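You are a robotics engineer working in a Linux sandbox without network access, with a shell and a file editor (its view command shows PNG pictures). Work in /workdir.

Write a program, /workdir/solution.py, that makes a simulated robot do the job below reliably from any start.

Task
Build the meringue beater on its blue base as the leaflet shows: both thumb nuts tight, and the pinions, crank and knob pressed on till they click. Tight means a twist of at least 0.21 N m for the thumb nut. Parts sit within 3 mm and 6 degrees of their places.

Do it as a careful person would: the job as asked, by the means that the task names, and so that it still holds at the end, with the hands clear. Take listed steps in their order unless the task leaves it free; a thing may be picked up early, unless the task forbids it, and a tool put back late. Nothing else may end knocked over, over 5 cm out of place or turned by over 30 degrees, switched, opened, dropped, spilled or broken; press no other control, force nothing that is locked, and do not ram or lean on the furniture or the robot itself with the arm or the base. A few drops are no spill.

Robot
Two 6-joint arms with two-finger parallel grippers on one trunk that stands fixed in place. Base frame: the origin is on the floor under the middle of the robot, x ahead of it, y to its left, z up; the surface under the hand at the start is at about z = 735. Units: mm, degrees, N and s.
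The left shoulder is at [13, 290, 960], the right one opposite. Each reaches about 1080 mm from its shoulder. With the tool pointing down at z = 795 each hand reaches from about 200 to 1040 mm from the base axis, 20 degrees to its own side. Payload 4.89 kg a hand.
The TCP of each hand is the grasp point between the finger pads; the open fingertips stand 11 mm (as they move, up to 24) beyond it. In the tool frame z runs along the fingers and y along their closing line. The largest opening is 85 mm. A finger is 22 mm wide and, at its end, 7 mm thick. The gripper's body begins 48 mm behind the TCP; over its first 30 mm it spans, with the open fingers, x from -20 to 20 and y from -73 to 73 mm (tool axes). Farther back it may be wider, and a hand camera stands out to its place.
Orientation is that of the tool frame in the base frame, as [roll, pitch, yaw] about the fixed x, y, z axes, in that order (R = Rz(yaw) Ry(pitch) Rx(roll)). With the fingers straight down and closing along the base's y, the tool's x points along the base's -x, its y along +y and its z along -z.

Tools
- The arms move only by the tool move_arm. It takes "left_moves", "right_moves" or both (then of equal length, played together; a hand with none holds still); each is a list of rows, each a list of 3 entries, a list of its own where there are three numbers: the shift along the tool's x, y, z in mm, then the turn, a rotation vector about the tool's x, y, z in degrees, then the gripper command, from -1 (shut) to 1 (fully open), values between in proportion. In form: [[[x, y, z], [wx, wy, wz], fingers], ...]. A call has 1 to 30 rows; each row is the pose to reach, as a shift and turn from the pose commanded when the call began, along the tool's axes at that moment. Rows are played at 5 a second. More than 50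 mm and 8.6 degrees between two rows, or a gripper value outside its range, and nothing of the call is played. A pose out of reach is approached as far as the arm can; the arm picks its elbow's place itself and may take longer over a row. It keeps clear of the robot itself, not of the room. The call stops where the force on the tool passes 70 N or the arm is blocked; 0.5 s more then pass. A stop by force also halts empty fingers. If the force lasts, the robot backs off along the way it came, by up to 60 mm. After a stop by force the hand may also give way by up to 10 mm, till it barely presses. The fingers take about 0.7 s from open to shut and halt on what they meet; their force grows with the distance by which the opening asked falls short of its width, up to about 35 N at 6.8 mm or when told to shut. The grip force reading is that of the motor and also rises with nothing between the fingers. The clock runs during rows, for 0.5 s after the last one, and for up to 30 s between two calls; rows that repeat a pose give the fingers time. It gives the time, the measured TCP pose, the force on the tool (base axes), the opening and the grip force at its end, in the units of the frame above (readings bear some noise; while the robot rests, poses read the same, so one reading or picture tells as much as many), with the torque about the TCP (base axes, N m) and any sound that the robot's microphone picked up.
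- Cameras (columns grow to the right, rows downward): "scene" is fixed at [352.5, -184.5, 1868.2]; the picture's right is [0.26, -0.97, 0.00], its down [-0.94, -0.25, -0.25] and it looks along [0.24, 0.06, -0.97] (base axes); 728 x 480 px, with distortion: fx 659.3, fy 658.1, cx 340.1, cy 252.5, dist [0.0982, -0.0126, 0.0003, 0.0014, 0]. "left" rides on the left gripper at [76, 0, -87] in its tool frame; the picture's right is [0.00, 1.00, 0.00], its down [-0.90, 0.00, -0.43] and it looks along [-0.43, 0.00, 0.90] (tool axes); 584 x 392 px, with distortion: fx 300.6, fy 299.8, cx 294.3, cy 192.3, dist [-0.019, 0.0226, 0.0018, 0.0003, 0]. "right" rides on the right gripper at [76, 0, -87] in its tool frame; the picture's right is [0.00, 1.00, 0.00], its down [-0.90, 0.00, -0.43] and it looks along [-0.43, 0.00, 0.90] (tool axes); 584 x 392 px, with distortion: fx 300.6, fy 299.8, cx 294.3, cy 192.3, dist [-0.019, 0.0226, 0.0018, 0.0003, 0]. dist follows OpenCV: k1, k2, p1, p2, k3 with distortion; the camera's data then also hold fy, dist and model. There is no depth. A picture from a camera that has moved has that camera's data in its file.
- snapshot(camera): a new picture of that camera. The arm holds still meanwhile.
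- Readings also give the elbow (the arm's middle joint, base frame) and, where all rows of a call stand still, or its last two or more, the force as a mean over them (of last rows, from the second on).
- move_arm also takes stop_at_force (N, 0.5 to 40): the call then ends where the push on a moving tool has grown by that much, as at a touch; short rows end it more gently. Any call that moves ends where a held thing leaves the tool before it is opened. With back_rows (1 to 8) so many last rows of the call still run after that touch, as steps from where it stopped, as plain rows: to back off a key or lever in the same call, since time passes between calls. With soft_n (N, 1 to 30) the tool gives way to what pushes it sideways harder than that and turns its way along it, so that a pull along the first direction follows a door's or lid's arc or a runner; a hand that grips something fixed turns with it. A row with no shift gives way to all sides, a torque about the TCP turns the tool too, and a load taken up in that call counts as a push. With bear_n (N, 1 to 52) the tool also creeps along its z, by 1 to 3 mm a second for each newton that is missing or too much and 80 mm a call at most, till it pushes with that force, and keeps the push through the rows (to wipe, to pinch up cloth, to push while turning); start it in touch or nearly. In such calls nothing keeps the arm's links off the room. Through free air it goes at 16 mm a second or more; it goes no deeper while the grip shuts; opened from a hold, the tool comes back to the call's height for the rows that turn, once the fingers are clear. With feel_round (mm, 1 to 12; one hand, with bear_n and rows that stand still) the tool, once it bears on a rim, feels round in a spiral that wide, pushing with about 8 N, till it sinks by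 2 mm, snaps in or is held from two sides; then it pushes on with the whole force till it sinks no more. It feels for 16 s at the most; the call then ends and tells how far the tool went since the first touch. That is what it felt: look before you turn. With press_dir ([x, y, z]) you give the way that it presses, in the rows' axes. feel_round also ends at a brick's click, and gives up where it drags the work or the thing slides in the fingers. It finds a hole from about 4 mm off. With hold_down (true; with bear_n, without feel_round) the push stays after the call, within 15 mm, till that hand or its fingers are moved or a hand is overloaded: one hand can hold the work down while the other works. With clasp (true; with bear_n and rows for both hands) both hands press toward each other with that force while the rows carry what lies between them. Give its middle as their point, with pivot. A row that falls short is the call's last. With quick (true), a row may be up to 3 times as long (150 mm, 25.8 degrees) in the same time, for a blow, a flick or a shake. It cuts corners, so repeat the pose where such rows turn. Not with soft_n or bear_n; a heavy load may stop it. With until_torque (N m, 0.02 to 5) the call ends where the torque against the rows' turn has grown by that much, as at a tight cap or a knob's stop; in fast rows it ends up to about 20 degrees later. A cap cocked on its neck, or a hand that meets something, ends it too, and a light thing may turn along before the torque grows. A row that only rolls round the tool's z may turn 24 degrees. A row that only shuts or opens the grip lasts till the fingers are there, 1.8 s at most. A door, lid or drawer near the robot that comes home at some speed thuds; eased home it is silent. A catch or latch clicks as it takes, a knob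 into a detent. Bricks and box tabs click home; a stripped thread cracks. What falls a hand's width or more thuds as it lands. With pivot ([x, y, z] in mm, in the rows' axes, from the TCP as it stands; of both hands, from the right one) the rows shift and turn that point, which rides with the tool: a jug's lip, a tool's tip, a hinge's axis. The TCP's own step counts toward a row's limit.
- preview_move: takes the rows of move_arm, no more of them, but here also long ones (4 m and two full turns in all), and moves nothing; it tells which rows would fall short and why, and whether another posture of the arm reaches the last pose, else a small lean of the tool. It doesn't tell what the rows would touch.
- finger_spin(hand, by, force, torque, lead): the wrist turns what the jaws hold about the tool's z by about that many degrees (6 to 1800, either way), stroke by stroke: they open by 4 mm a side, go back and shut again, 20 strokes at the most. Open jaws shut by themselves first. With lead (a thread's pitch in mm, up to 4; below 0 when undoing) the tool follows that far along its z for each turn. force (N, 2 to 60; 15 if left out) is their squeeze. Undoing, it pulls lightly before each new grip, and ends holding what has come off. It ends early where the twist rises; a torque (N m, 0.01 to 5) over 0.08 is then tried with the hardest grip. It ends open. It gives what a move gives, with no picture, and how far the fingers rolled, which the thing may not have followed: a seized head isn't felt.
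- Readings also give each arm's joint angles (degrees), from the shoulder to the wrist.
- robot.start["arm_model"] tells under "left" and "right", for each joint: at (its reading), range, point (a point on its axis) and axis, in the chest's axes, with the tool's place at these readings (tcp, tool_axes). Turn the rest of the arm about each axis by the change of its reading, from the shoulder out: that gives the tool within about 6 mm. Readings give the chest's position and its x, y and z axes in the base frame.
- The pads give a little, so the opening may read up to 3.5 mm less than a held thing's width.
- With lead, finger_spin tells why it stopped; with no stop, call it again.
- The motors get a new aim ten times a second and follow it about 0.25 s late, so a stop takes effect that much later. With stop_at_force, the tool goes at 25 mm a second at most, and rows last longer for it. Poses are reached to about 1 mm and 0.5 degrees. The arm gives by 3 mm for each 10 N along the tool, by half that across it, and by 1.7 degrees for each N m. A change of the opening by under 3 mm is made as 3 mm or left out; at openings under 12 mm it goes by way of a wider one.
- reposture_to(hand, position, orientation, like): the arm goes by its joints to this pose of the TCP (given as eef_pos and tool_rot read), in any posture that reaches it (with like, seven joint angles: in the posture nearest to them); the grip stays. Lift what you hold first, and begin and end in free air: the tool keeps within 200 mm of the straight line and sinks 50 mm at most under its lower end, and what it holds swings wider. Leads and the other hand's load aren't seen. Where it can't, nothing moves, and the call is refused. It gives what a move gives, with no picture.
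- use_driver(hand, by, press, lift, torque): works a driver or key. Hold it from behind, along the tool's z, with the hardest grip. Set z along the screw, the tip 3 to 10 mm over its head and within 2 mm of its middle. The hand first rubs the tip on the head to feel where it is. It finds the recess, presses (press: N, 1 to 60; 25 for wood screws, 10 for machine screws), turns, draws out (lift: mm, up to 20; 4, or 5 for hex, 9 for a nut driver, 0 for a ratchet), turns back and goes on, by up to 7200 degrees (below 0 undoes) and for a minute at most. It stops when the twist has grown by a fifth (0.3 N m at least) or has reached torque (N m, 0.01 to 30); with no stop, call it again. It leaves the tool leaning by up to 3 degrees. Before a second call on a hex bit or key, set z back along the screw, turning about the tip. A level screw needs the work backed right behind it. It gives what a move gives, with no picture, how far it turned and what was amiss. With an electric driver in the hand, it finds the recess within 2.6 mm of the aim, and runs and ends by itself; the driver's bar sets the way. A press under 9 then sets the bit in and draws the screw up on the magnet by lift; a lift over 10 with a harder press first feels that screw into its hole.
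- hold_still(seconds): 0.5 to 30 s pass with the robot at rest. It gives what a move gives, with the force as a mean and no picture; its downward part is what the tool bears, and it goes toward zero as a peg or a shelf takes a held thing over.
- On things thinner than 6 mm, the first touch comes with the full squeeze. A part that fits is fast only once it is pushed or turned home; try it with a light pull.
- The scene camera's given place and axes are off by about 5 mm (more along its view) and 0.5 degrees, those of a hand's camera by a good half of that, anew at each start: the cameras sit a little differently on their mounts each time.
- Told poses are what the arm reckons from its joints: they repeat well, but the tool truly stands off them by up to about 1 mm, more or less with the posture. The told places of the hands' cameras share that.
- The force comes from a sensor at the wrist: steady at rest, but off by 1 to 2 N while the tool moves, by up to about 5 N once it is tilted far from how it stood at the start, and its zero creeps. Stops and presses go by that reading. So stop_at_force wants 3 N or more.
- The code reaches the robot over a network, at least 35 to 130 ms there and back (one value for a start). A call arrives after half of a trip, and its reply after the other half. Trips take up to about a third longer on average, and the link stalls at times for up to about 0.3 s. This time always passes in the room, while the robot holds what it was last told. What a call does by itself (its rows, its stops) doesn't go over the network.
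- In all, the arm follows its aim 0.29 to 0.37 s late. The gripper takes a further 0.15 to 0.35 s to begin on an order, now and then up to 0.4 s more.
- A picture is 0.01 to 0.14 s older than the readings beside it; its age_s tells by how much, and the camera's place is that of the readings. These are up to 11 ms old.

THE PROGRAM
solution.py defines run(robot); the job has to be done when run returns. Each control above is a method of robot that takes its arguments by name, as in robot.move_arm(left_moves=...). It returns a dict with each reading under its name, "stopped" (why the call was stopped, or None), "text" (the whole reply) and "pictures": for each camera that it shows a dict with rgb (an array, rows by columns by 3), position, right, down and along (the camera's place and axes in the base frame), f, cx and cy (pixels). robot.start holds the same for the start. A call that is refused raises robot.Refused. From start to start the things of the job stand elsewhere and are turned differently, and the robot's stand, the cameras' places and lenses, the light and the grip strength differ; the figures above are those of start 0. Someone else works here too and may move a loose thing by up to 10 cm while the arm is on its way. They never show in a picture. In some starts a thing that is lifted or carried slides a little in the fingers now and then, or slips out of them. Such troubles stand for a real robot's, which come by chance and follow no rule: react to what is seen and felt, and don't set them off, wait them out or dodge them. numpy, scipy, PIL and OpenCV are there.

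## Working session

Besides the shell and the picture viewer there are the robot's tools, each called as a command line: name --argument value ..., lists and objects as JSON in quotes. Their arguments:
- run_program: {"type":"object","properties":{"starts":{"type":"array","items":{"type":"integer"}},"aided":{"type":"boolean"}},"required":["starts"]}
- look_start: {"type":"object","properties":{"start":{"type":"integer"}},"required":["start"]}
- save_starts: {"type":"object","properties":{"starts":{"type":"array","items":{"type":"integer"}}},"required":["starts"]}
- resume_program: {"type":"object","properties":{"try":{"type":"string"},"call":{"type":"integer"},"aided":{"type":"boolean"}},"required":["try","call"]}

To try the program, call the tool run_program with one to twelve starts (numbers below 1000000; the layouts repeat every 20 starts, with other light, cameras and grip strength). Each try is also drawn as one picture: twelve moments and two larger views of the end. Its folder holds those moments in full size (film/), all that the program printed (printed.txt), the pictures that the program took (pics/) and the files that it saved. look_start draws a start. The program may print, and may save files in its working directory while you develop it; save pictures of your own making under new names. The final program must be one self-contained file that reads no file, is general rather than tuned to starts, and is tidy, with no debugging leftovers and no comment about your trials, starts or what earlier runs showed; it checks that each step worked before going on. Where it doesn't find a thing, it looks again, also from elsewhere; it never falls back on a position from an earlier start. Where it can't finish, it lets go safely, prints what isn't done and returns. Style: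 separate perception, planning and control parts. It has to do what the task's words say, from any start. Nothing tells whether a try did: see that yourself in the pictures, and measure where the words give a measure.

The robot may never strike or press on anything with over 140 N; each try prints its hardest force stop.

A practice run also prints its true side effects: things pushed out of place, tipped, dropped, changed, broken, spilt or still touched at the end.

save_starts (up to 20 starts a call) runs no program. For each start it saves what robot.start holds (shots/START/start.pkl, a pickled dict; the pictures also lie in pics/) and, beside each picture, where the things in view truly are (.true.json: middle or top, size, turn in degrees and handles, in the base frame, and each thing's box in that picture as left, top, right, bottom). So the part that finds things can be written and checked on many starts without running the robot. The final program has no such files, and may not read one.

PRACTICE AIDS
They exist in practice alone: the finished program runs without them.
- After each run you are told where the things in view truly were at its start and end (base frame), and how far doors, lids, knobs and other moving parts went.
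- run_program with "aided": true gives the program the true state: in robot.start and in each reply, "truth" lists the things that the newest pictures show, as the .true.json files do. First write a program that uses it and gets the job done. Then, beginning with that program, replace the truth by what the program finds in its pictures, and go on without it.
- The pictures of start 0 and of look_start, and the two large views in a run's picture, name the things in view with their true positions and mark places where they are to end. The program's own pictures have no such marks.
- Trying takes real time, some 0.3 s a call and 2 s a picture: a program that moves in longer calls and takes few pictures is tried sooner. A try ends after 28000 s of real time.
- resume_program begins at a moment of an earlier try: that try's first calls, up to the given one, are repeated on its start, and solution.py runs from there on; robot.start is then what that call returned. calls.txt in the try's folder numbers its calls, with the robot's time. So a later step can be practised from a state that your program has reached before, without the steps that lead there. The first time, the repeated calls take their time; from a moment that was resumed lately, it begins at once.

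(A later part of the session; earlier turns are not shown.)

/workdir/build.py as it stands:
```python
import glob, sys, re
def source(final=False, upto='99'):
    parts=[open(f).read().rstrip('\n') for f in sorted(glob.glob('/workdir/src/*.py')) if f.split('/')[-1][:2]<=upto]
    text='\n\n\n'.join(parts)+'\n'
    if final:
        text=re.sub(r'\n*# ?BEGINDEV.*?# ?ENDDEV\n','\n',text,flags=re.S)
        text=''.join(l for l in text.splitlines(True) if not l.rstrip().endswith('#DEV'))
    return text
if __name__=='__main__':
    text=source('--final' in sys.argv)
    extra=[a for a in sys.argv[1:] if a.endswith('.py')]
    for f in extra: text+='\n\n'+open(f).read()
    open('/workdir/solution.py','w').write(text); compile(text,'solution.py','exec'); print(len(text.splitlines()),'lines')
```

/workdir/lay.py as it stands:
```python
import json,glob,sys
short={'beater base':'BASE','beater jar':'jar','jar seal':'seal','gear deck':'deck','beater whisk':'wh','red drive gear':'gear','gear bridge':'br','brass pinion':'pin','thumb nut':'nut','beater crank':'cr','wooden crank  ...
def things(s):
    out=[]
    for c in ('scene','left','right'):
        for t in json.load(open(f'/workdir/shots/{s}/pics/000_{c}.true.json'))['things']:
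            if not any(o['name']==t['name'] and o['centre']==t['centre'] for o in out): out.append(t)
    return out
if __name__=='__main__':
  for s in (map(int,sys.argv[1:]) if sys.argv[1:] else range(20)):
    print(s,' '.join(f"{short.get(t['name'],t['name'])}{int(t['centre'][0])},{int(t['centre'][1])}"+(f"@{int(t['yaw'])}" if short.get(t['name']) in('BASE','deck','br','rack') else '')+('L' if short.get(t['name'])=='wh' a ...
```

```bash
cd /workdir && cat src/45_moves.py src/50_control.py
```

```text
# ----------------------------------------------------------------------------
# Planning, part 2: which hand takes a part how, and where it is set down between
# ----------------------------------------------------------------------------

REGRIP_COST = 7.0


@dataclass(eq=False)
class Spot:
    """A pose for a part, and the height from which it is lowered there."""
    pose: np.ndarray
    rise: float = 20.0
    seat: bool = False
    risk: float = 0.0
    settled: np.ndarray = None      # the pose that it falls into, where that is another one


@dataclass(eq=False)
class Move:
    """One carry of a part."""
    cost: float
    body: Body
    arm: Arm
    grip: Grip
    pick: np.ndarray
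    spot: Spot


def cheapest(moves):
    return min((move for move in moves if move and np.isfinite(move.cost)), key=lambda move: move.cost, default=None)


def stance(scene, arm, body, spot, grip, ignore=()):
    """The cost and the tool pose of the best way to hold a part at a spot, or (inf, None)."""
    spins = np.arange(0, 360, 15) if body.kind.round or grip.width == 0 else (0,)
    tools = np.array([spot.pose @ turn(z=spin) for spin in spins]) @ inverse(grip.held)
    lifted = [shift(z=spot.rise * t) @ tools for t in (0.5, 1)]
    usable = arm.reaches(arm.coordinates(tools)) & arm.reaches(arm.coordinates(lifted[1])) & (tools[:, 2, 2] < -0.4)
    tools, lifted = tools[usable], [poses[usable] for poses in lifted]
    if not len(tools):
        return np.inf, None
    ignore = [body, *ignore]
    ways = [(tools @ shift(z=-back), grip.opening) for back in (STRAIGHT / 2, STRAIGHT)]
    ways += [(arm.nearest(tools @ shift(z=-back)), grip.opening) for back in (2 * STRAIGHT, BACK_OFF)]
    ways += [(tools @ shift(z=fingertip(grip.width) - fingertip(grip.opening)), grip.opening), (tools, grip.width)]
    ways += [(poses, grip.width) for poses in lifted]
    found = np.array([gaps(scene, arm, poses, opening, ignore) for poses, opening in ways])
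    things, bench = found[:, 0].min(0), found[:, 1].min(0)
    costs = (arm.effort(arm.coordinates(lifted[1])) + np.degrees(np.arccos(-tools[:, 2, 2].clip(-1, 1))) / 25
             + 8 * np.maximum(1 - things / 14, 0) ** 2 + np.maximum(1 - things / FAR, 0) + distrust(scene, tools))
    costs[(things < 0.5) | (bench < 0.7)] = np.inf
    if not np.isfinite(costs).any():
        return np.inf, None
    return costs.min() + spot.seat * grip.lean / 12, tools[costs.argmin()]


def lifts_freely(scene, body, ignore=()):
    """Whether no loose part lies on a body, or stands where it would be brushed on the way up."""
    heights = np.r_[6, 12, np.arange(20, 150, 8)]
    points = spread(np.array([shift(z=height) for height in heights]), load_balls(body.kind, body.pose))
    others = [b for b in scene.bodies if b is not body and b not in ignore and b.loose]
    return (gaps_to(others, points, np.zeros(points.shape[1])) > np.where(heights < 20, 0, 4)).all()


def free_places(scene, body, count=3):
    """Roomy points of the bench, within easy reach of both hands and apart from each other."""
    grid = np.array([(x, y, BENCH_Z) for x in np.arange(360, 900, 20.0) for y in np.arange(-420, 421, 20.0)])
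    columns = grid[:, None] + np.outer([4, 12, 20, 50, 120], UP)
    room = scene.bench.to_edge(grid) - 30
    for other in scene.bodies:
        if other is not body:
            room = np.minimum(room, other.distance(columns.reshape(-1, 3)).reshape(len(grid), -1).min(1))
    low, high = body.kind.shape.bounds
    room = room - (high - low)[:2].max() / 2
    merit = np.where(room > 25, np.minimum(room, 90) - 0.12 * norm(grid[:, :2] - (560, 0)), -np.inf)
    places = []
    while len(places) < count and np.isfinite(merit.max()):
        places.append(grid[merit.argmax()])
        merit[norm(grid - places[-1]) < 150] = -np.inf
    return places


def bench_spots(scene, body):
    """Where and how a part could be set down to be taken anew."""
    spots, shape = [], body.kind.shape
    rests = [rest for rest in body.kind.rests + body.kind.tumbles if rest.risk is not None]
    for place, rest, angle in product(free_places(scene, body), rests, (0, 90, 180, 270)):
        for tip in rest.tips:
            if angle and body.kind.round and tilt(rest.pose) + abs(tip) < 10:
                continue
            settled = shift(*place) @ turn(z=angle) @ rest.pose
            raised = shift(z=-apply(turn(x=tip), shape.skin)[:, 2].min()) @ turn(x=tip)
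            spots.append(Spot(settled @ raised, risk=rest.risk, settled=settled if tip else None))
    return spots


def next_move(scene, arms, body, seat, aside=False, ignore=()):
    """The first carry of the cheapest series that brings a part to its seat, or None.
    With `aside`, that first carry ends on the bench."""
    if not lifts_freely(scene, body, ignore):
        return None
    turning = body.kind.turning if body.kind in scene.fallen else []
    holds = list(product(arms, body.kind.grips + turning))

    def table(spot):
        return np.array([np.inf if spot.seat and grip in turning
                         else stance(scene, arm, body, spot, grip, ignore)[0] + grip.risk / 2 for arm, grip in holds])

    here = Spot(body.pose)
    picks = table(here)
    if not np.isfinite(picks).any():
        return None
    spots, tables, onward = [seat], [table(seat)], np.zeros(1)
    if aside or (picks + tables[0]).min() > REGRIP_COST + 4:
        spots += bench_spots(scene, body)
        tables += [table(spot) for spot in spots[1:]]
        leaving = [t if spot.settled is None else table(Spot(spot.settled)) for t, spot in zip(tables, spots)]
        carries = (np.array(leaving)[:, None] + np.array(tables)).min(2)
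        carries += np.array([REGRIP_COST + spot.risk for spot in spots])[:, None]
        onward = np.r_[0, np.full(len(spots) - 1, 1000.0 if aside else np.inf)]
        for _ in range(2):
            onward = np.minimum(onward, (carries + onward).min(1))
        if aside:
            onward[0] = np.inf
    costs = picks + np.array(tables) + onward[:, None]
    if not np.isfinite(costs).any():
        return None
    spot, hold = np.unravel_index(costs.argmin(), costs.shape)
    arm, grip = holds[hold]
    return Move(costs.min(), body, arm, grip, stance(scene, arm, body, here, grip, ignore)[1], spots[spot])


def blocker(scene, arms, body, seat):
    """The loose part that has to be moved before this one can be brought to its seat, or None."""
    near = [other for other in scene.bodies if other is not body and other.loose]
    near.sort(key=lambda other: other.distance(apply(body.pose, body.kind.shape.skin)).min())
    for count in range(1, 4):
        if next_move(scene, arms, body, seat, ignore=near[:count]):
            return near[count - 1]
    return None


def move_aside(scene, arms, body):
    """A carry that takes a part to a free place on the bench, or None."""
    step = next(step for step in STEPS if step.kind is body.kind)
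    return next_move(scene, arms, body, Spot(scene.base.pose @ shift(*step.seat), step.rise, seat=True), aside=True)


def plan_drag(scene, arms, body):
    """A slide of a flat part, under the shut fingertips, to a place with room round it; or None."""
    others, moves = [other for other in scene.bodies if other is not body], []
    for arm in arms if body.kind.drag else ():
        cost, tool = stance(scene, arm, body, Spot(body.pose), body.kind.drag)
        for distance, angle in product((30, 50, 80, 120), range(0, 360, 20)) if tool is not None else ():
            path = np.array([shift(*apply(turn(z=angle), (way, 0, 0))) for way in np.linspace(0, distance, 13)])
            points = spread(path, load_balls(body.kind, body.pose))
            free = gaps_to(others, points, np.zeros(points.shape[1]))
            if (free.min() > min(free[0], 3) - 0.5 and free[-1] > 15 and scene.bench.to_edge(points).min() > 30
                    and gaps(scene, arm, path @ tool, 0, [body])[0].min() > 1):
                moves.append(Move(cost + distance / 20 - min(free[-1], 40) / 5, body, arm, body.kind.drag, tool,
                                  Spot(path[-1] @ body.pose, rise=0)))
    return cheapest(moves)


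def plan_step(scene, arms, step):
    """The next carry toward a step of the leaflet, or None."""
    seat = Spot(scene.seat(step), step.rise, seat=True)
    parts = [body for body in scene.all(step.kind) if body.loose]
    blockers = filter(None, (blocker(scene, arms, body, seat) for body in parts))
    return (cheapest(next_move(scene, arms, body, seat) for body in parts)
            or cheapest(move_aside(scene, arms, body) for body in blockers)
            or cheapest(plan_drag(scene, arms, body) for body in parts))


def hemmed_in(scene, arms):
    """The parts that would be hard to take once the beater has grown beside them."""
    result = []
    for body in scene.bodies:
        turns = [index for index, step in enumerate(STEPS) if step.kind is body.kind]
        if turns and norm((body.middle - scene.base.middle)[:2]) < 220:
            later = copy(scene)
            later.bodies = [other for other in scene.bodies if not other.loose]
            later.bodies += [Body(step.kind, scene.base.pose @ shift(*step.seat)) for step in STEPS[:turns[-1]]]
            if all(stance(later, arm, body, Spot(body.pose), grip)[0] > 8 for arm in arms for grip in body.kind.grips):
                result.append(body)
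    return result


def out_of_reach(arms, base):
    """How far the base's pose puts the farthest press or turn beyond the reach of an upright hand."""
    tools = np.array([base @ shift(*step.seat) @ shift(z=step.rise + 2) @ inverse(grip.held)
                      for step in STEPS for grip in (step.press, step.screw) if grip])
    return np.min([norm(arm.coordinates(tools)[:, 1:3]) - arm.STRETCH for arm in arms], axis=0).max()


def tow_goal(scene, arms):
    """The nearest pose of the base in which all of the beater is within reach."""
    for distance, angle in product(range(4, 150, 2), (0, 15, -15, 30, -30, 45, -45)):
        goal = shift(*apply(turn(z=angle), (-distance, 0, 0))) @ scene.base.pose
        if out_of_reach(arms, goal) < -4:
            break
    return goal


def plan_tow(scene, arms, goal):
    """A pull on the post that is farthest from its place at the goal, or on the leading one; or None."""
    base, moves = scene.base, []
    for arm, grip in product(arms, BASE.grips):
        post, tool = apply(base.pose, grip.point), base.pose @ inverse(grip.held)
        way = (apply(goal, grip.point) - post) * (1, 1, 0)
        spot = Spot(shift(*way) @ base.pose, rise=0)
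        if abs(tool[:3, 1] @ unit(way)) > 0.8 and gaps(scene, arm, tool[None], grip.opening)[0] > 2:
            cost = stance(scene, arm, base, Spot(base.pose), grip)[0] + stance(scene, arm, base, spot, grip)[0]
            moves.append(Move(cost - norm(way) - 0.1 * (post - base.middle) @ unit(way), base, arm, grip, tool, spot))
    return cheapest(moves)


def plan_hold(scene, arms, step, choice):
    """The best of the given grips on a part that is on the beater, with its arm and tool pose; or None."""
    body, moves = scene.built[step.name], []
    spot = Spot(shift(*body.pose[:3, 3]) @ turn(z=heading(body.pose)), rise=5, seat=True)
    for arm, grip in product(arms, choice):
        cost, tool = stance(scene, arm, body, spot, grip, [scene.built.get(step.host)])
        moves.append(Move(cost + grip.risk, body, arm, grip, tool, spot))
    return cheapest(moves)
# ----------------------------------------------------------------------------
# Control: one arm with its gripper and camera
# ----------------------------------------------------------------------------

ROWS_PER_CALL = 30
TOUCH = 6.0                 # N; a guarded move ends at this push
PRESS_FORCES = (20, 30, 40, 47, 52)
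NUT_TORQUE, NUT_PITCH = 0.3, 1.25


class Trouble(Exception):
    """Something did not go as planned."""


class Slip(Trouble):
    """What the hand held has left it."""


class Hand:
    def __init__(self, robot, name, side):
        self.robot, self.name, self.arm = robot, name, Arm(side)
        self.mount, self.mount_quality = NOMINAL_MOUNT, 0.0
        self.load = self.grip = self.held = None
        self.clicked = False
        self.read(robot.start)
        self.opening = FULL_OPENING

    def read(self, reply):
        angles = reply[f'{self.name}_tool_rot']
        self.tool = pose(reply[f'{self.name}_eef_pos'], Rotation.from_euler('xyz', angles, degrees=True).as_matrix())
        self.width = reply[f'{self.name}_width']
        self.force = np.array(reply[f'{self.name}_ft_force'])
        self.stopped = reply.get('stopped')
        self.clicked |= any(sound in str(reply.get('heard')) for sound in ('snap', 'click'))
        if self.load:
            self.load.pose = self.tool @ self.held

    def holds(self, grip):
        return max(grip.width - 4, 1) < self.width < grip.width + 3

    def play(self, poses, **options):
        """Moves through closely spaced poses. Returns whether it got to the last one."""
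        fingers = float(np.clip(2 * self.opening / FULL_OPENING - 1, -1, 1))
        for first in range(0, len(poses), ROWS_PER_CALL):
            steps = [inverse(self.tool) @ T for T in poses[first:first + ROWS_PER_CALL]]
            rows = [[step[:3, 3].tolist(), rotation_vector(step).tolist(), fingers] for step in steps]
            self.read(self.robot.move_arm(**{f'{self.name}_moves': rows}, **options))
            if self.load and not self.holds(self.grip):
                raise Slip(f'the {self.load.kind.name} slipped out of the fingers')
            if self.stopped:
                return False
        return True

    def rows_to(self, target, step):
        way = inverse(self.tool) @ target
        count = int(max(norm(way[:3, 3]) / step, norm(rotation_vector(way)) / ROW_TURN)) + 1
        return [blend(self.tool, target, (k + 1) / count) for k in range(count)]

    def off(self, target):
        return norm((target - self.tool)[:3, 3])

    def follow(self, rows):
        """Moves through rows that should touch nothing, and comes to rest."""
        arrived = self.play(rows + rows[-1:])
        if arrived and self.off(rows[-1]) > 1.5:
            arrived = self.play([self.tool] * 2) and self.play(self.rows_to(rows[-1], 8))
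        if not arrived or self.off(rows[-1]) > 4:
            raise Trouble(f'the {self.name} hand was held up on its way')

    def move(self, target, step=8.0):
        self.follow(self.rows_to(target, step))

    def feel(self, target, step=4.0, force=TOUCH):
        """Moves straight toward a pose until it touches something. Returns how far short it stays."""
        self.play(self.rows_to(target, step) + [target], stop_at_force=force)
        return self.off(target)

    def bear(self, force, rows=6, **options):
        """Pushes straight down with a force."""
        self.play([self.tool] * rows, bear_n=force, press_dir=(-UP @ self.tool[:3, :3]).tolist(), **options)

    def sink(self, force):
        """Pushes straight down with a force for as long as the tool gives way."""
        for _ in range(8):
            before = self.tool[2, 3]
            self.bear(force)
            if before - self.tool[2, 3] < 2:
                break

    def slide(self, way):
        """Moves sideways while it bears on what lies under the fingertips."""
        self.play([self.tool] * 3 + self.rows_to(shift(*way) @ self.tool, 4), bear_n=8)

    def set_jaws(self, opening):
        if abs(opening - self.opening) > 1:
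            self.opening = opening
            self.play([self.tool] * 3)

    def take(self, body, grip):
        """Shuts the fingers on a body, which centres it between them."""
        x, _, z = apply(inverse(self.tool) @ body.pose, grip.point) - apply(grip.held, grip.point)
        self.set_jaws(0)
        if not self.holds(grip):
            raise Trouble(f'the fingers missed the {body.kind.name}')
        self.load, self.grip, self.held = body, grip, shift(x, 0, z) @ grip.held

    def let_go(self):
        self.load = None
        self.set_jaws(self.grip.opening)

    def press_home(self):
        """Pushes harder and harder until something has clicked."""
        for force in PRESS_FORCES:
            self.bear(force, rows=8)
            if self.clicked:
                break

    def spin(self, degrees):
        """Screws down what lies between the fingers. Returns whether it came tight."""
        self.read(self.robot.finger_spin(hand=self.name, by=degrees, force=15, torque=NUT_TORQUE, lead=NUT_PITCH))
        self.opening = self.width
        return 'torque' in (self.stopped or '')

    def shoot(self):
        data = self.robot.snapshot(camera=self.name)['pictures'][self.name]
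        return Picture(data, self.tool, self.mount, self.width)

    def calibrate(self, pictures):
        """Learns how the camera sits from pictures of the open hand, and returns them corrected."""
        mount, quality = find_mount([picture.data for picture in pictures])
        if quality > self.mount_quality:
            self.mount, self.mount_quality = mount, quality
        return [Picture(picture.data, picture.tool, self.mount, picture.opening) for picture in pictures]
```

```bash
cd /workdir && cat src/60_job.py
```

```text
# ----------------------------------------------------------------------------
# The job: look, take, set in, check
# ----------------------------------------------------------------------------

SURVEY_X, SURVEY_Y, SURVEY_Z = (400, 620, 840), 230, 1060
ATTEMPTS = 10
PROBES = [(0, 0), (1.6, 0), (-1.6, 0), (0, 1.4), (0, -1.4), (3.2, 0), (-3.2, 0)]    # along the view, and across it
ARM_GIVE = 4.0              # a pulling hand lags this far behind its aim


class Job:
    def __init__(self, robot):
        self.robot, self.scene = robot, Scene()
        self.hands = [Hand(robot, 'left', 1), Hand(robot, 'right', -1)]
        self.arms = [hand.arm for hand in self.hands]
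        self.goal = pose()      # of the latest way that a hand set out on
        self.surveys = 0
        self.finished = []      # the steps whose part has clicked or come tight
        self.done = []

    # -- getting about --

    def hand_of(self, move):
        return self.hands[self.arms.index(move.arm)]

    def travel(self, hand, goal, opening):
        self.goal = goal
        if opening < hand.opening:
            hand.set_jaws(opening)
        rows = route(self.scene, hand.arm, hand.tool, goal, hand.width, hand.load, hand.held)
        if rows is None:
            raise Trouble(f'the {hand.name} hand has no free way')
        hand.follow(rows)
        hand.set_jaws(opening)

    def park(self, hand):
        home = shift(310, 450 * hand.arm.side, 1080) @ turn(y=180)
        if hand.off(home) > 10:
            self.travel(hand, home, FULL_OPENING)

    def go(self, hand, goal, opening):
        """Brings a hand to a pose, once the other one is out of its way."""
        for other in self.hands:
            if other is not hand:
                self.park(other)
        self.travel(hand, goal, opening)

    def back_off(self, hand):
        """Draws the open hand back along its fingers."""
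        away = hand.arm.backed_off(hand.tool)
        hand.play(hand.rows_to(hand.arm.nearest(hand.tool @ shift(z=-STRAIGHT)), 5))
        hand.move(away, 12)

    # -- looking --

    def look(self, body, distance, hand=None, count=1):
        """Pictures of a body from about that distance, from different sides."""
        marks = apply(body.pose, body.kind.shape.skin[::len(body.kind.shape.skin) // 30 + 1])
        ignore = self.scene.beater if body.kind is BASE else [body]
        options = [(cost + 6 * (hand not in (None, each)), each, tool) for each in self.hands
                   for cost, tool in viewpoints(self.scene, each.arm, body.middle, distance, marks, ignore)]
        pictures = []
        for _, each, tool in sorted(options, key=lambda option: option[0]):
            eye = (tool @ each.mount)[:3, 3]
            if len(pictures) < count and all(norm(eye - picture.eye) > 0.4 * distance for picture in pictures):
                if route(self.scene, each.arm, each.tool, tool, FULL_OPENING):
                    self.go(each, tool, FULL_OPENING)
                    pictures.append(each.shoot())
                    hand = each
        if not pictures:
            raise Trouble(f'no camera gets a view of the {body.kind.name}')
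        return pictures

    def locate(self, body, hand=None):
        """Looks closely at a body on the bench, and round about if it has gone. Returns the pictures."""
        if body.kind is BASE:
            return self.find_beater(hand)
        near = 130 + 0.55 * body.kind.shape.size
        for distance in (near, 300, near):
            pictures = self.look(body, distance, hand, count=2)
            T, before = find_near(self.scene, body, pictures, self.scene.others(body)), body.middle
            if T is not None:
                self.scene.put(body, T)
                if distance == near and norm(body.middle - before) < 40:
                    return pictures
            elif distance != near:
                break
        self.scene.forget(body)
        raise Trouble(f'the {body.kind.name} is not where it was')

    def bench_pictures(self):
        """Pictures of the whole bench from above, with the hands turned differently each time."""
        roll, pictures = (0, 60, -60)[self.surveys % 3], []
        self.surveys += 1
        for hand in self.hands:
            shots = []
            for x in SURVEY_X:
                tool = shift(x, SURVEY_Y * hand.arm.side, SURVEY_Z) @ turn(z=roll * hand.arm.side) @ turn(y=180)
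                self.go(hand, hand.arm.nearest(tool), FULL_OPENING)
                shots.append(hand.shoot())
            pictures += hand.calibrate(shots)
        return pictures

    def pick_out(self, kind, overview):
        """Adds to the scene the lacking things of a kind that an overview shows; doubtful ones after a closer look."""
        scene, looked_at = self.scene, []
        for score, T in scene.detect(overview, kind, scene.bodies):
            body = Body(kind, T)
            if scene.lacks(kind) and score >= 0.6 * kind.sure and not overlaps(body, scene.bodies + looked_at):
                if score < kind.sure and len(looked_at) < 3:
                    looked_at.append(body)
                    T = find_near(scene, body, self.look(body, 230, count=2), scene.bodies)
                elif score < kind.sure:
                    break
                if T is not None:
                    scene.put(body, T)

    def survey(self):
        """Looks for everything that is lacking."""
        scene = self.scene
        try:
            scene.floor = BENCH_Z + scene.unknown_height()
            pictures = self.bench_pictures()
            if scene.lacks(LEAFLET):
                scene.bench = find_bench(Overview(pictures, *WHOLE_AREA))
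            for kind in filter(scene.lacks, SEARCH_ORDER):
                scene.floor = BENCH_Z + scene.unknown_height()
                self.pick_out(kind, scene.overview(pictures, *WHOLE_AREA, scene.bodies))
        finally:
            scene.floor = BENCH_Z
        return pictures

    def find_beater(self, hand=None):
        """Finds the beater after it has been moved."""
        pictures = self.look(self.scene.base, 330, hand, count=2)
        if not (find_beater(self.scene, pictures) or track_beater(self.scene, pictures)):
            raise Trouble('the beater is not where it was')
        return pictures

    def sight(self, hand, step=None):
        """Checks, from where the hand is, how its load and the beater stand."""
        picture, scene = hand.shoot(), self.scene
        if hand.load:
            hand.held = seen_in_hand(picture, hand.load.kind, hand.held, hand.grip.point)
            hand.load.pose = hand.tool @ hand.held
            if norm(rotation_vector(inverse(hand.grip.held) @ hand.held)) > 12:
                hand.grip = replace(hand.grip, held=hand.held)
                raise Trouble(f'the {hand.load.kind.name} has swung in the fingers')
        if step and not find_seat(scene, step, [picture]):
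            scene.beater_lost = True
            raise Trouble('the beater is not where it was')

    def inspect_seat(self, hand, step):
        """Looks at the place for a step's part from above."""
        body = self.scene.built.get(step.host, self.scene.base)
        if not find_seat(self.scene, step, self.look(body, 150 + 0.55 * body.kind.shape.size, hand, count=2)):
            self.find_beater(hand)

    # -- handling --

    def grasp(self, hand, move):
        """Finds the body of a planned move precisely and shuts the hand on it."""
        scene, body, grip = self.scene, move.body, move.grip
        pictures = self.locate(body, hand)
        pick = stance(scene, hand.arm, body, Spot(body.pose), grip)[1]
        if pick is None or body.loose and not lifts_freely(scene, body):
            raise Trouble(f'the {body.kind.name} cannot be taken that way')
        self.go(hand, hand.arm.backed_off(pick), grip.opening)
        motion = refit_loose(scene, body, hand.shoot(), pictures)
        if motion is None:
            raise Trouble(f'the {body.kind.name} has moved')
        body.pose, pick = motion @ body.pose, motion @ pick
        self.close_in(hand, pick, grip)
        hand.take(body, grip.spun(inverse(pick) @ body.pose))

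    def close_in(self, hand, tool, grip):
        """Brings the open fingers round a part, feeling its way."""
        hand.grip = grip
        if hand.feel(tool @ shift(z=-STRAIGHT), 5) > 3 or hand.feel(tool, 3) > 2.5:
            raise Trouble('the fingers met something on their way in')

    def carry(self, move, step=None):
        """Takes a part and sets it down on the bench or into the beater."""
        hand = self.hand_of(move)
        if move.spot.seat and move.grip.lean > 20:
            self.inspect_seat(hand, step)
        self.grasp(hand, move)
        hand.move(hand.arm.nearest(shift(z=20) @ hand.tool), 4)
        if move.spot.seat:
            self.set_in(hand, step, self.hover_over_seat(hand, step))
        else:
            self.set_down(hand, move.spot)

    def drag(self, move):
        """Slides a part along the bench under the shut fingertips."""
        hand, body = self.hand_of(move), move.body
        self.go(hand, hand.arm.backed_off(move.pick), 0)
        hand.feel(move.pick @ shift(z=-10), 5)
        hand.feel(move.pick @ shift(z=6), 1.5)
        hand.slide((move.spot.pose - body.pose)[:3, 3])
        self.back_off(hand)
        self.scene.put(body, move.spot.pose)
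        self.locate(body, hand)

    def hover(self, hand, spot, height):
        """Brings the load over a spot. Returns the turn about its axis with which it goes there."""
        tool = stance(self.scene, hand.arm, hand.load, spot, hand.grip)[1]
        if tool is None:
            raise Trouble(f'the {hand.load.kind.name} cannot be set down that way')
        aim = tool @ hand.grip.held
        self.go(hand, hand.arm.nearest(shift(z=height) @ aim @ inverse(hand.held)), 0)
        return inverse(spot.pose) @ aim

    def hover_over_seat(self, hand, step):
        """The same for the load's seat, which it follows if the beater has been moved."""
        for _ in range(3):
            seat = self.scene.seat(step)
            spin = self.hover(hand, Spot(seat, step.rise, seat=True), max(step.rise + 22, 205 - step.seat[2]))
            self.sight(hand, step)
            if norm((self.scene.seat(step) - seat)[:3, 3]) < 10:
                return spin
        raise Trouble('the beater does not stand still')

    def set_down(self, hand, spot):
        body = hand.load
        aim = spot.pose @ self.hover(hand, spot, 45)
        self.sight(hand)
        hand.feel(shift(z=8) @ aim @ inverse(hand.held), 5)
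        hand.feel(shift(z=-3) @ aim @ inverse(hand.held), 1.5, 4)
        if body.pose[2, 3] > aim[2, 3] + 12:
            raise Trouble('something lies where the part was to be set down')
        hand.let_go()
        self.scene.put(body, aim if spot.settled is None else spot.settled)
        self.back_off(hand)

    def set_in(self, hand, step, spin):
        """Lowers the held part onto its seat and lets go of it."""
        body = hand.load
        try:
            if not any(self.lower(hand, step, spin, probe) for probe in (PROBES if step.probe else [(0, 0)] * 3)):
                raise Trouble(f'the {step.name} does not go in')
        except Slip:
            body.pose = self.scene.seat(step) @ spin
        hand.let_go()
        self.scene.build_in(step, body)
        self.back_off(hand)

    def lower(self, hand, step, spin, probe):
        """One go at sinking the held part from just above the beater. Returns whether it sank."""
        ahead = unit((hand.tool @ hand.mount)[:3, 2] * (1, 1, 0))
        offset = probe[0] * ahead + probe[1] * np.cross(UP, ahead)

        def tool(height):
            return shift(*(offset + height * UP)) @ self.scene.seat(step) @ spin @ inverse(hand.held)

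        def height():
            return (hand.load.pose - self.scene.seat(step))[2, 3]

        def push_home():
            if step.push and height() < step.slack + 6:
                hand.sink(step.push)

        hand.feel(tool(step.rise), 5)
        self.sight(hand, step)
        hand.feel(tool(step.rise - 3))
        hand.feel(tool(-4), 2 if step.rise < 70 else 4, 4 if step.probe else TOUCH)
        if height() > step.slack:
            hand.sink(6 if step.probe else 10)
        push_home()
        if height() > step.slack and not step.probe:
            hand.bear(10, feel_round=3)
            push_home()
        if height() <= step.slack and not (step.probe and height() < -3):
            return True
        hand.feel(shift(z=step.rise - height()) @ hand.tool, 3, 15)
        return False

    def reach_for(self, step, choice):
        """Brings a hand to just above a part on the beater. Returns the hand, its pose on the part, and the grip."""
        body = self.scene.built[step.name]
        move = plan_hold(self.scene, self.arms, step, choice)
        if move is None:
            raise Trouble(f'no hand reaches the {step.name}')
        hand, before = self.hand_of(move), body.pose
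        self.go(hand, hand.arm.backed_off(move.pick), move.grip.opening)
        self.sight(hand, step)
        if norm((body.pose - before)[:3, 3]) > 10:
            raise Trouble('the beater has moved')
        return hand, shift(*(body.pose - before)[:3, 3]) @ move.pick, move.grip

    def set_in_anew(self, step):
        """Takes a part that has stuck on its way down, and lowers it again."""
        hand, tool, grip = self.reach_for(step, step.kind.grips)
        body = self.scene.built[step.name]
        self.close_in(hand, tool, grip)
        hand.take(body, grip.spun(inverse(tool) @ body.pose))
        self.scene.take_out(step)
        self.set_in(hand, step, turn(z=heading(body.pose) - heading(self.scene.base.pose) if body.kind.round else 0))
        return hand

    def check_seated(self, hand, step, slack):
        """Looks whether a step's part sits in its place, at most `slack` too high. Raises if it has gone."""
        scene, body = self.scene, self.scene.built[step.name]
        if shows_built(scene, step, [hand.shoot()]) and sits_well(scene, step, slack):
            return True
        pictures = self.look(body, 150 + 0.55 * body.kind.shape.size, hand, count=2)
        if not track_beater(scene, pictures):
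            pictures = self.find_beater(hand)
        if not shows_built(scene, step, pictures):
            scene.take_out(step)
            scene.drop(body)
            self.finished = [other for other in self.finished if other is not step]
            raise Trouble(f'the {step.name} is not on the beater')
        return sits_well(scene, step, slack)

    def press(self, step):
        hand, tool, _ = self.reach_for(step, [step.press])
        home = shift(z=(self.scene.seat(step) - self.scene.built[step.name].pose)[2, 3]) @ tool
        hand.feel(tool @ shift(z=-10), 5)
        hand.feel(home @ shift(z=6), 1.5)
        if not -4 < (hand.tool - home)[2, 3] < step.slack + 4:
            raise Trouble(f'the fingertips missed the {step.name}')
        hand.press_home()
        self.back_off(hand)
        if not any(each.clicked for each in self.hands):
            raise Trouble(f'the {step.name} did not click')
        return hand

    def screw(self, step):
        hand, tool, grip = self.reach_for(step, [step.screw])
        self.close_in(hand, tool, grip)
        tight = any(hand.spin(720) for _ in range(6))
        body = self.scene.built[step.name]
        body.pose = shift(z=(hand.tool - tool)[2, 3]) @ body.pose
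        self.back_off(hand)
        if not tight:
            raise Trouble(f'the {step.name} did not come tight')
        return hand

    # -- the steps --

    def take_stock(self):
        """Finds all things, and which side of the base is its front."""
        pictures = self.survey()
        if any(self.scene.lacks(kind) for kind in SEARCH_ORDER):
            pictures += self.survey()
        if self.scene.lacks(BASE):
            raise Trouble('the base is not to be found')
        base = self.scene.base
        evidence = front_evidence(base, pictures, self.scene.others(base))
        if abs(evidence) < 0.2:
            evidence += front_evidence(base, self.look(base, 240, count=3), self.scene.others(base))
        if evidence < 0:
            base.pose = base.pose @ turn(z=180)

    def bring_within_reach(self):
        """Draws the base nearer where the hands could not press or screw on it."""
        scene = self.scene
        goal = tow_goal(scene, self.arms)
        for _ in range(5):
            move = out_of_reach(self.arms, scene.base.pose) > 1 and plan_tow(scene, self.arms, goal)
            if not move:
                break
            hand, way = self.hand_of(move), (move.spot.pose - scene.base.pose)[:3, 3]
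            self.grasp(hand, move)
            hand.feel(shift(*(way + ARM_GIVE * unit(way))) @ hand.tool, 2, 35)
            hand.let_go()
            self.back_off(hand)
            self.find_beater(hand)

    def make_room(self):
        """Moves the parts that the growing beater would hem in."""
        for body in hemmed_in(self.scene, self.arms):
            move = move_aside(self.scene, self.arms, body)
            if move:
                self.carry(move)

    def bring(self, step):
        """Brings a step's part to its seat, by way of the bench where need be. Returns the hand that did."""
        scene = self.scene
        for _ in range(6):
            move = plan_step(scene, self.arms, step)
            if move and move.grip is step.kind.drag:
                self.drag(move)
            elif move:
                self.carry(move, step)
                if move.spot.seat:
                    return self.hand_of(move)
            elif scene.lacks(step.kind):
                self.survey()
                if scene.lacks(step.kind):
                    break
            else:
                self.locate(next(body for body in scene.all(step.kind) if body.loose))
        raise Trouble(f'the {step.kind.name} cannot be found or taken')

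    def fit_part(self, step):
        """Does one step of the leaflet, or what is left of it."""
        hand = self.hands[0] if step.name in self.scene.built else self.bring(step)
        if not self.check_seated(hand, step, step.slack + 1.5):
            if step in self.finished or not self.check_seated(self.set_in_anew(step), step, step.slack + 2.5):
                raise Trouble(f'the {step.name} does not sit in its place')
        if step.press or step.screw:
            hand = self.press(step) if step.press else self.screw(step)
            self.finished.append(step)
            if not self.check_seated(hand, step, 3.5):
                raise Trouble(f'the {step.name} is not down on its seat')

    def put_away(self, hand):
        """Sets the held part down on a free place of the bench."""
        hand.feel(hand.arm.nearest(shift(z=25) @ hand.tool), 4, 15)
        spots = [(stance(self.scene, hand.arm, hand.load, spot, hand.grip)[0] + spot.risk, spot)
                 for spot in bench_spots(self.scene, hand.load)]
        if not spots:
            raise Trouble('there is no free place on the bench')
        self.set_down(hand, min(spots, key=lambda option: option[0])[1])

    def recover(self):
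        """Leaves both hands empty and clear of things, and finds what has been lost."""
        scene = self.scene
        for hand in self.hands:
            body = hand.load
            if body and body.loose and hand.holds(hand.grip):
                self.put_away(hand)
            elif body:
                hand.let_go()
                if body.loose:
                    scene.drop(body)
            if min(gaps(scene, hand.arm, hand.tool[None], hand.width, leeway=5))[0] < 15:
                hand.set_jaws(max(hand.grip.opening if hand.grip else 0, hand.opening))
                self.back_off(hand)
            if body and body.loose:
                self.locate(body, hand)
        if scene.beater_lost:
            self.find_beater()
            scene.beater_lost = False

    def persist(self, action, *arguments):
        """Tries an action again and again, tidying up after each trouble and shunning what led to it."""
        self.scene.shunned.clear()
        for attempt in range(ATTEMPTS):
            try:
                if attempt:
                    self.recover()
                return action(*arguments)
            except Exception as trouble:
                reason = str(trouble) if isinstance(trouble, Trouble) else repr(trouble)
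                print(f'Trouble: {reason}.')
                self.scene.shunned.append(self.goal)
        raise Trouble(reason)

    def build(self):
        self.persist(self.take_stock)
        self.persist(self.bring_within_reach)
        with suppress(Trouble):
            self.persist(self.make_room)
        for step in STEPS:
            for hand in self.hands:
                hand.clicked = False
            self.persist(self.fit_part, step)
            self.done.append(step)

    def stand_clear(self):
        """Leaves both hands empty and out of the way. A part that finds no better place is set straight down."""
        with suppress(Trouble):
            self.persist(self.recover)
        for hand in self.hands:
            with suppress(Trouble):
                if hand.load:
                    hand.feel(shift(z=BENCH_Z - hand.tool[2, 3]) @ hand.tool)
                    hand.let_go()
                    self.back_off(hand)
                self.persist(self.park, hand)


def run(robot):
    job = Job(robot)
    try:
        job.build()
    except Trouble as trouble:
        print(f'Gave up: {trouble}.')
    job.stand_clear()
    missing = [step.name for step in STEPS if step not in job.done]
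    print(f'Not done: {", ".join(missing)}.' if missing else 'The beater is built.')
```

```bash
cd /workdir && cat p1.py all2.sh drop.py hooks.py t3.py
```

```text
from dv import *
import sys
from lay import things
NAMES={'base':'beater base','jar':'beater jar','seal':'jar seal','deck':'gear deck','whisk':'beater whisk','gear':'red drive gear','bridge':'gear bridge','pinion':'brass pinion','nut':'thumb nut','crank':'beater crank','knob':'wooden crank knob'}
def scene_of(s):
    lo,hi,B=pickle.load(open(f'tmp/scene{s}.pkl','rb')); sc=Scene(); sc.bench=Bench(lo,hi)
    V=survey_views(s); tr=[x for v in V for x in v.truth]
    for n,T in B:
        b=Body(KINDS[n],T)
        if n in NAMES:
            t=min([x for x in tr if x['name']==NAMES[n]],key=lambda x:norm(b.middle[:2]-x['centre'][:2]))
            if norm(b.middle[:2]-t['centre'][:2])>30:
                if n=='whisk': b.pose=shift(878,35,739)@turn(z=-42)@WHISK.rests[2].pose
                else: b.pose=shift(*(t['centre'][:2]-b.middle[:2]))@b.pose
        sc.bodies.append(b); b.built_in=n=='base'
    ev=front_evidence(sc.base,V,sc.others(sc.base))
    if ev<0: sc.base.pose=sc.base.pose@turn(z=180)
    t=[x for x in tr if x['name']=='beater base'][0]
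    return sc,f"ev {abs(ev):.2f} yawerr {wrap(heading(sc.base.pose)-t['yaw']):.0f}"
if __name__=='__main__':
  arms=[Arm(1),Arm(-1)]
  for s in map(int,sys.argv[1:]):
    sc,out=scene_of(s); out=''; t0=time.time(); at={a:shift(300,450*a.side,1080)@turn(y=180) for a in arms}
    if out_of_reach(arms,sc.base.pose)>0:
        goal=tow_goal(sc,arms); m=plan_tow(sc,arms,goal); out+=f' tow{(goal-sc.base.pose)[:2,3]} {m and m.grip.point}'; sc.base.pose=goal
    for b in hemmed_in(sc,arms):
        m=move_aside(sc,arms,b); out+=f' EARLY {b.kind.name} '+(f'{m.grip.lean}c{m.cost:.0f}' if m else 'NONE')
        if m: b.pose=m.spot.pose
    for st in STEPS:
        for k in range(4):
            t=time.time(); m=plan_step(sc,arms,st); t=time.time()-t
            if m is None:
                out+=f' [{st.name}: NONE]'; b=[b for b in sc.all(st.kind) if not b.built_in][0]; b.pose=sc.seat(st); b.built_in=True; sc.built[st.name]=b; break
            b=m.body; g=m.grip; c,place=stance(sc,m.arm,b,m.spot,g)
            vp=viewpoints(sc,m.arm,b.middle,130+.55*b.kind.shape.size,ignore=[b])
            r1=vp and route(sc,m.arm,at[m.arm],vp[0][1],85.2); r2=vp and route(sc,m.arm,vp[0][1],m.pick@shift(z=-60),g.opening)
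            up=shift(z=20)@m.pick; hov=shift(z=m.spot.rise+35)@place; hov=m.arm.tools(m.arm.drawn_in(m.arm.coordinates(hov[None])))[0]
            r3=route(sc,m.arm,up,hov,g.width,b,g.held)
            at[m.arm]=place@shift(z=-60)
            flag=''.join(n for n,r in zip('abc',(r1,r2,r3)) if not r)
            if flag or g.lean or m.cost>11.5 or not m.spot.seat: out+=f" {b.kind.name}{'' if m.spot.seat else '>bench'}:{'LR'[m.arm.side<0]}{g.lean}c{m.cost:.0f}"+('!'+flag if flag else '')
            b.pose=place@g.held if m.spot.settled is None else m.spot.settled
            if m.spot.seat:
                sc.build_in(st,b); g=st.press or st.screw
                if g and not plan_hold(sc,arms,st,[g]): out+=f' NOFINISH {st.name}'
                break
    print(s,f'{time.time()-t0:.0f}s',out,flush=True)
python3 $1 0 1 2 3 4 5 6 7 8 9 > tmp/o1.txt 2>&1 &
python3 $1 10 11 12 13 14 15 16 17 18 19 > tmp/o2.txt 2>&1; wait; cat tmp/o1.txt tmp/o2.txt
import random
def truth_of(body):
    t=[t for t in _S.get('truth') or [] if body.kind.name in t['name'] and 'rest' not in t['name'] and 'block' not in t['name'] and 'rack' not in t['name'] and (body.kind is not GEAR or 'drive' in t['name']) and (body.kind is not CRANK or 'knob' not in t['name']) and (body.kind is not JAR or 'seal' not in t['name'])]
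    return [(x['centre'],x['tilt']) for x in sorted(t,key=lambda t:norm(body.middle-t['centre']))]
def one(job,body,rng):
    sc=job.scene; step=next(s for s in STEPS if s.kind is body.kind)
    move=next_move(sc,job.arms,body,Spot(sc.base.pose@shift(*step.seat),step.rise,seat=True))
    if not move: log('DROP no move',body.kind.name); return
    hand=job.hand_of(move); job.grasp(hand,move); start=body.middle; t0=tilt(body.pose)
    hand.move(hand.arm.nearest(shift(z=20)@hand.tool),4)
    tool=stance(sc,hand.arm,body,move.spot,hand.grip)[1]
    h=max(step.rise+22,205-step.seat[2]) if move.spot.seat else 45
    rows=route(sc,hand.arm,hand.tool,hand.arm.nearest(shift(z=h)@tool),hand.width,body,hand.held)
    k=min(rng.randint(3,9),len(rows)-3); rows=rows[:k+3]
    steps=[inverse(hand.tool)@T for T in rows]; g=float(np.clip(2*(hand.width+25)/FULL_OPENING-1,-1,1))
    hand.opening=min(hand.width+25,FULL_OPENING)
    r=hand.robot.move_arm(**{f'{hand.name}_moves':[[s[:3,3].tolist(),rotation_vector(s).tolist(),-1 if i<k else g] for i,s in enumerate(steps)]})
    hand.read(r); at=body.middle; hand.load=None; hand.read(hand.robot.hold_still(seconds=1.5)); sc.drop(body)
    n=_S['n']
    try: job.locate(body,hand); res=f'FOUND {body.middle} t{tilt(body.pose):.0f}'
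    except Trouble as e: res='LOST'
    log('DROP',body.kind.name,f't{t0:.0f} lean {move.grip.lean} from',start[:2],'at',at,f'p{n}-{_S["last"]}',res,'TRUE',truth_of(body)[:2],r.get('heard'))
    if body.kind is BRIDGE and res!='LOST':
        m=plan_drag(sc,job.arms,body); before=body.middle
        if m:
            want=(m.spot.pose-body.pose)[:3,3]; job.drag(m); log('DROP drag',want,body.middle-before)
def run(robot):
    job=Job(robot); sc=job.scene; rng=random.Random(int(robot.start['left_eef_pos'][0]*10)); t=_time.process_time()
    job.persist(job.take_stock)
    for kinds in ((BRIDGE,PINION,NUT,CRANK,KNOB,GEAR,SEAL,DECK),(BRIDGE,PINION,NUT,CRANK,SEAL,DECK,WHISK,JAR)):
        for body in [b for k in kinds for b in sc.all(k)]:
            try: one(job,body,rng)
            except Trouble:
                with suppress(Trouble): job.recover()
            except Exception: log(traceback.format_exc())
    log('END')
# ---- dev instrumentation (appended by build.py; never in the final file)
import pickle, time as _time, os, traceback
np.set_printoptions(precision=1,suppress=True,linewidth=200)
_log=open('log.txt','w'); _S={'t':0,'n':0,'job':None}
def log(*a): print(f"{_S['t']:6.1f}",*a,file=_log,flush=True)
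def _wrap(owner,name,after=None,before=None):
    f=getattr(owner,name) if owner else globals()[name]
    def g(*a,**k):
        c=before(*a,**k) if before else None
        r=f(*a,**k)
        if after: after(r,c,*a,**k)
        return r
    setattr(owner,name,g) if owner else globals().__setitem__(name,g)
def _pz(T): return f"{T[:3,3]-(0,0,735)} h{heading(T):.1f} t{tilt(T):.1f}"
def _read(r,c,h,reply):
    _S['t']=reply['time']; h.reply=reply
    hp=[l for l in reply.get('text','').split('\n') if 'hardest press' in l]
    if hp and hp!=_S.get('hp'): _S['hp']=hp; log('   ARMPRESS',hp[0],h.name,h.tool[:3,3]); print('ARMPRESS',hp[0])
    if reply.get('heard'): log('   HEARD',reply['heard'])
    s=reply.get('stopped')
    if s and 'changed by as much' not in s: log('   STOP',s[:160],reply.get('stops so far',''))
    if s and h.load and h.load.kind is BASE: log('   tow stop',h.tool[:3,3],h.force,h.width)
    if 'fingers rolled' in reply: log('   spun',reply['fingers rolled'],reply.get('strokes'),h.tool[:3,3],rotation_vector(h.tool@turn(y=180)))
_wrap(Hand,'read',_read)
def _st(h): return f"{h.name[0]} {h.tool[:3,3]} w{h.width} F{h.force}"+(f" load {_pz(h.load.pose)}" if h.load else '')
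_wrap(Hand,'feel',lambda r,c,h,*a,**k: (h.stopped or r>2) and log(f'   touch short {r:.1f}' if h.stopped else f'   FELL SHORT {r:.1f}',_st(h)))
_wrap(Hand,'bear',lambda r,c,h,f,*a,**k: log(f'   bear {f} {k}',_st(h),h.reply['text'].split('\n')[-1][:150] if 'feel_round' in k else ''))
_wrap(Hand,'play',lambda r,c,h,poses,**k: not k and len(poses)>6 and h.off(poses[-1])>3 and log('   OFF',(poses[-1]-h.tool)[:3,3],h.tool[:3,3],len(poses),h.reply['text'][:160].replace('\n','|')))
_wrap(Hand,'take',lambda r,c,h,b,g: log(f'  took {b.kind.name} lean {g.lean}',_st(h)))
_wrap(Hand,'let_go',before=lambda h: log('  let go',_st(h)))
_wrap(Hand,'calibrate',lambda r,c,h,p: log('mount',h.name,h.mount[:3,3],round(h.mount_quality,2)))
def _shoot(h):
    r=h.robot.snapshot(camera=h.name); d=r['pictures'][h.name]; p=Picture(d,h.tool,h.mount,h.width); p.n=_S['n']; _S['n']+=1
    sc=_S['job'].scene; _S['truth']=r.get('truth')
    pickle.dump({'png':cv2.imencode('.png',d['rgb'])[1],'data':{k:v for k,v in d.items() if k!='rgb'},'tool':h.tool,'mount':h.mount,'width':h.width,'hand':h.name,'t':_S['t'],'truth':r.get('truth'),
      'bodies':[(b.kind.name,b.pose,b.built_in) for b in sc.bodies],'built':{k:sc.bodies.index(b) for k,b in sc.built.items()},'bench':(sc.bench.low,sc.bench.high),'load':sc.bodies.index(h.load) if h.load else None,'held':h.held},open(f'p{p.n:03d}.pkl','wb'))
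    _S['last']=p.n; return p
Hand.shoot=_shoot
def _P(): return f"p{_S['last']}"
_wrap(Scene,'detect',lambda r,c,sc,o,k,others: log(f'   {_P()} detect',k.name,' '.join(f'{s:.2f}/{support(k,T,nearest_pictures(o.pictures,Body(k,T),others),others):.2f}@{Body(k,T).middle[0]:.0f},{Body(k,T).middle[1]:.0f}t{tilt(T):.0f}' for s,T in r[:3])))
_wrap(None,'refit_loose',lambda r,c,sc,b,*a: log(f'   {_P()} refit',None if r is None else f'{apply(r,b.middle)-b.middle} {rotation_vector(r)}',_pz(b.pose)))
_wrap(None,'seen_in_hand',lambda r,c,p,k,held,pt: norm((r-held)[:3,3])>.01 and log(f'   {_P()} in hand',apply(r,pt)-apply(held,pt),rotation_vector(r@inverse(held)),f'sup {support(k,p.tool@r,[p]):.2f}'))
_wrap(None,'track_beater',lambda r,c,sc,p: r or log(f'   {_P()} TRACK FAILED',_pz(sc.base.pose)))
_wrap(None,'find_seat',lambda r,c,sc,st,p: log(f'   {_P()} seat',r,(sc.seat(st)-c)[:3,3],'base',_pz(sc.base.pose),('host '+_pz(inverse(sc.base.pose@shift(z=-735))@sc.built[st.host].pose)) if st.host else ''),before=lambda sc,st,p: sc.seat(st))
_wrap(None,'find_beater',lambda r,c,sc,p: log(f'   {_P()} FIND BEATER',r,_pz(sc.base.pose)))
def _seated(r,c,sc,st,p):
    b=sc.built[st.name]; log(f'  {_P()} seated',st.name,bool(r),(b.pose-sc.seat(st))[:3,3],f'tilt {tilt(b.pose):.1f} yaw {wrap(heading(b.pose)-heading(sc.base.pose)):.1f} sup {support(b.kind,b.pose,p,sc.others(b)):.2f} col {colour_share(b.kind,b.pose,p,sc.others(b)):.2f}',_tr(b))
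_wrap(None,'shows_built',_seated)
def _tr(b):
    t=[t for t in _S.get('truth') or [] if b.kind.name in t['name']]
    if not t: return ''
    t=min(t,key=lambda t:norm(b.middle-t['centre'])); return f"| true z {t['centre'][2]:.0f} tilt {t['tilt']}"
_wrap(Job,'set_in_anew',before=lambda j,s: log('ANEW',s.name))
_wrap(None,'front_evidence',lambda r,c,*a: log('front',round(r,2)))
_wrap(None,'plan_tow',lambda r,c,sc,arms,goal: log('TOW',round(out_of_reach(arms,sc.base.pose),1),r and ((r.spot.pose-sc.base.pose)[:3,3],r.grip.point)))
_wrap(Job,'__init__',lambda r,c,j,robot: _S.update(job=j))
_wrap(Job,'carry',before=lambda j,m,*a: log(f"CARRY {m.body.kind.name} {'LR'[m.arm.side<0]} lean {m.grip.lean} cost {m.cost:.0f} from {m.body.middle[:2]} to",'seat' if m.spot.seat else _pz(m.spot.pose)))
_wrap(Job,'press',before=lambda j,s: log('PRESS',s.name))
_wrap(Job,'screw',before=lambda j,s: log('SCREW',s.name))
_wrap(Job,'recover',before=lambda j: log('recover'))
_wrap(Trouble,'__init__',before=lambda e,m: log('TROUBLE',m))
_run=run
def run(robot):
    t=_time.process_time()
    try: _run(robot)
    except Exception: log(traceback.format_exc()); print(traceback.format_exc()[-700:])
    print(f"sim {_S['t']:.0f}s cpu {_time.process_time()-t:.0f}s pics {_S['n']}"); log('END')
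from dv import *
import re,sys
cases=[]
for d in sorted(glob.glob('runs/020_*')):
    for l in open(d+'/log.txt'):
        m=re.search(r'DROP (\w+) t.* p(\d+)-(\d+) (\w+).*TRUE (\[.*\])',l)
        if m and m[1] in sys.argv[1:] and eval(m[5]): cases.append((d[5:],KINDS[m[1]],int(m[2]),int(m[3]),eval(m[5])))
for run,kind,a,b,tr in cases:
    V=[rp(run,n) for n in (b-1,b)]; sc=V[-1].scene; sc.fallen={kind}
    v0=rp(run,a); vb=rp(run,a-1); i=max((x for x in v0.scene.all(kind)),key=lambda x:min(norm(x.middle-y.middle) for y in vb.scene.all(kind))); i=v0.scene.bodies.index(i); body=sc.bodies[i]
    others=sc.others(body); tr=[t for t in tr if all(norm(o.middle-t[0])>15 for o in others if o.kind is kind)]
    if not tr: continue
    c=np.array(tr[0][0]); t=time.time()
    ov=sc.overview(V,c[:2]-130,c[:2]+130,others); r=sc.detect(ov,kind,others)
    print(run[-3:],kind.name,b,f'd{norm(V[0].eye-c):.0f}',tr[0][1],c[2]-735,'|',' ; '.join(f'{s:.2f}/{support(kind,T,V,others):.2f} err{norm(Body(kind,T).middle-c):.0f} t{tilt(T):.0f}' for s,T in r[:2]),f'{time.time()-t:.0f}s',flush=True)
```

```bash
cd /workdir && python3 build.py && time sh all2.sh p1.py 2>&1 | cut -c1-220 | tail -50
```

```text
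2358 lines
0 51s  whisk>bench:L30c23 whisk:L30c11 whisk>bench:L87c22 whisk:L30c11 crank>bench:L70c18 knob:L62c15
1 49s  whisk>bench:L87c22 whisk:L30c11 crank>bench:R0c28 crank>bench:R70c18 knob>bench:L82c20 knob:R40c10
2 39s  whisk:L15c6 whisk:L15c8 crank>bench:R0c29 crank>bench:R70c19 knob:L40c11
3 27s  crank>bench:R70c19 knob:R40c10
4 25s  crank>bench:L70c25 knob:L40c11
5 35s  whisk>bench:L107c24 whisk:L30c11 pinion:R15c9 crank>bench:R70c18 knob:R40c11
6 44s  crank>bench:R0c28 crank>bench:R70c18 knob:L40c11
7 35s  crank>bench:R0c29 crank>bench:R70c18 knob:L40c10
8 37s  EARLY knob 75c23 whisk>bench:L42c23 whisk:L30c11 crank>bench:R70c19 knob:R40c10
9 23s  whisk:R15c7 crank>bench:R70c20 knob:L40c11
10 47s  pinion:R15c8 crank>bench:R0c28 crank>bench:L70c18 knob>bench:R82c20 knob:L40c10
11 54s  tow[-24.25 -14.  ] (82.0, 0, 42) seal:L15c12 whisk:L15c8 whisk:R30c12 pinion:R30c14 crank>bench:R70c20 knob:L55c13
12 26s  pinion:R15c11 crank>bench:R70c19
13 26s  tow[-44.43 -11.91] (82.0, 0, 42) whisk>bench:L87c26 whisk:L30c11 pinion:L15c8 gear:R15c6 knob:L40c11
14 50s  whisk>bench:L87c21 whisk:L30c11 crank>bench:R70c19 knob>bench:L93c23 knob:L40c11
15 42s  EARLY knob 55c20 whisk>bench:L42c23 whisk:L30c12 pinion:L15c9 crank>bench:R70c19
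16 22s  whisk>bench:L42c23 whisk:L30c11 nut:L15c15 knob:R40c11
17 50s  whisk>bench:L42c23 whisk:L30c11 crank>bench:R22c30 crank>bench:R70c18 knob>bench:L82c21 knob:R40c10
18 27s  tow[-19.32  -5.18] (82.0, 0, 42) whisk:L15c7 crank>bench:R22c31 crank>bench:R70c19 knob:R40c11
19 43s  crank>bench:R0c28 crank>bench:R70c18 knob:R62c13
real	6m33.557s
user	12m34.633s
sys	0m4.959s
```

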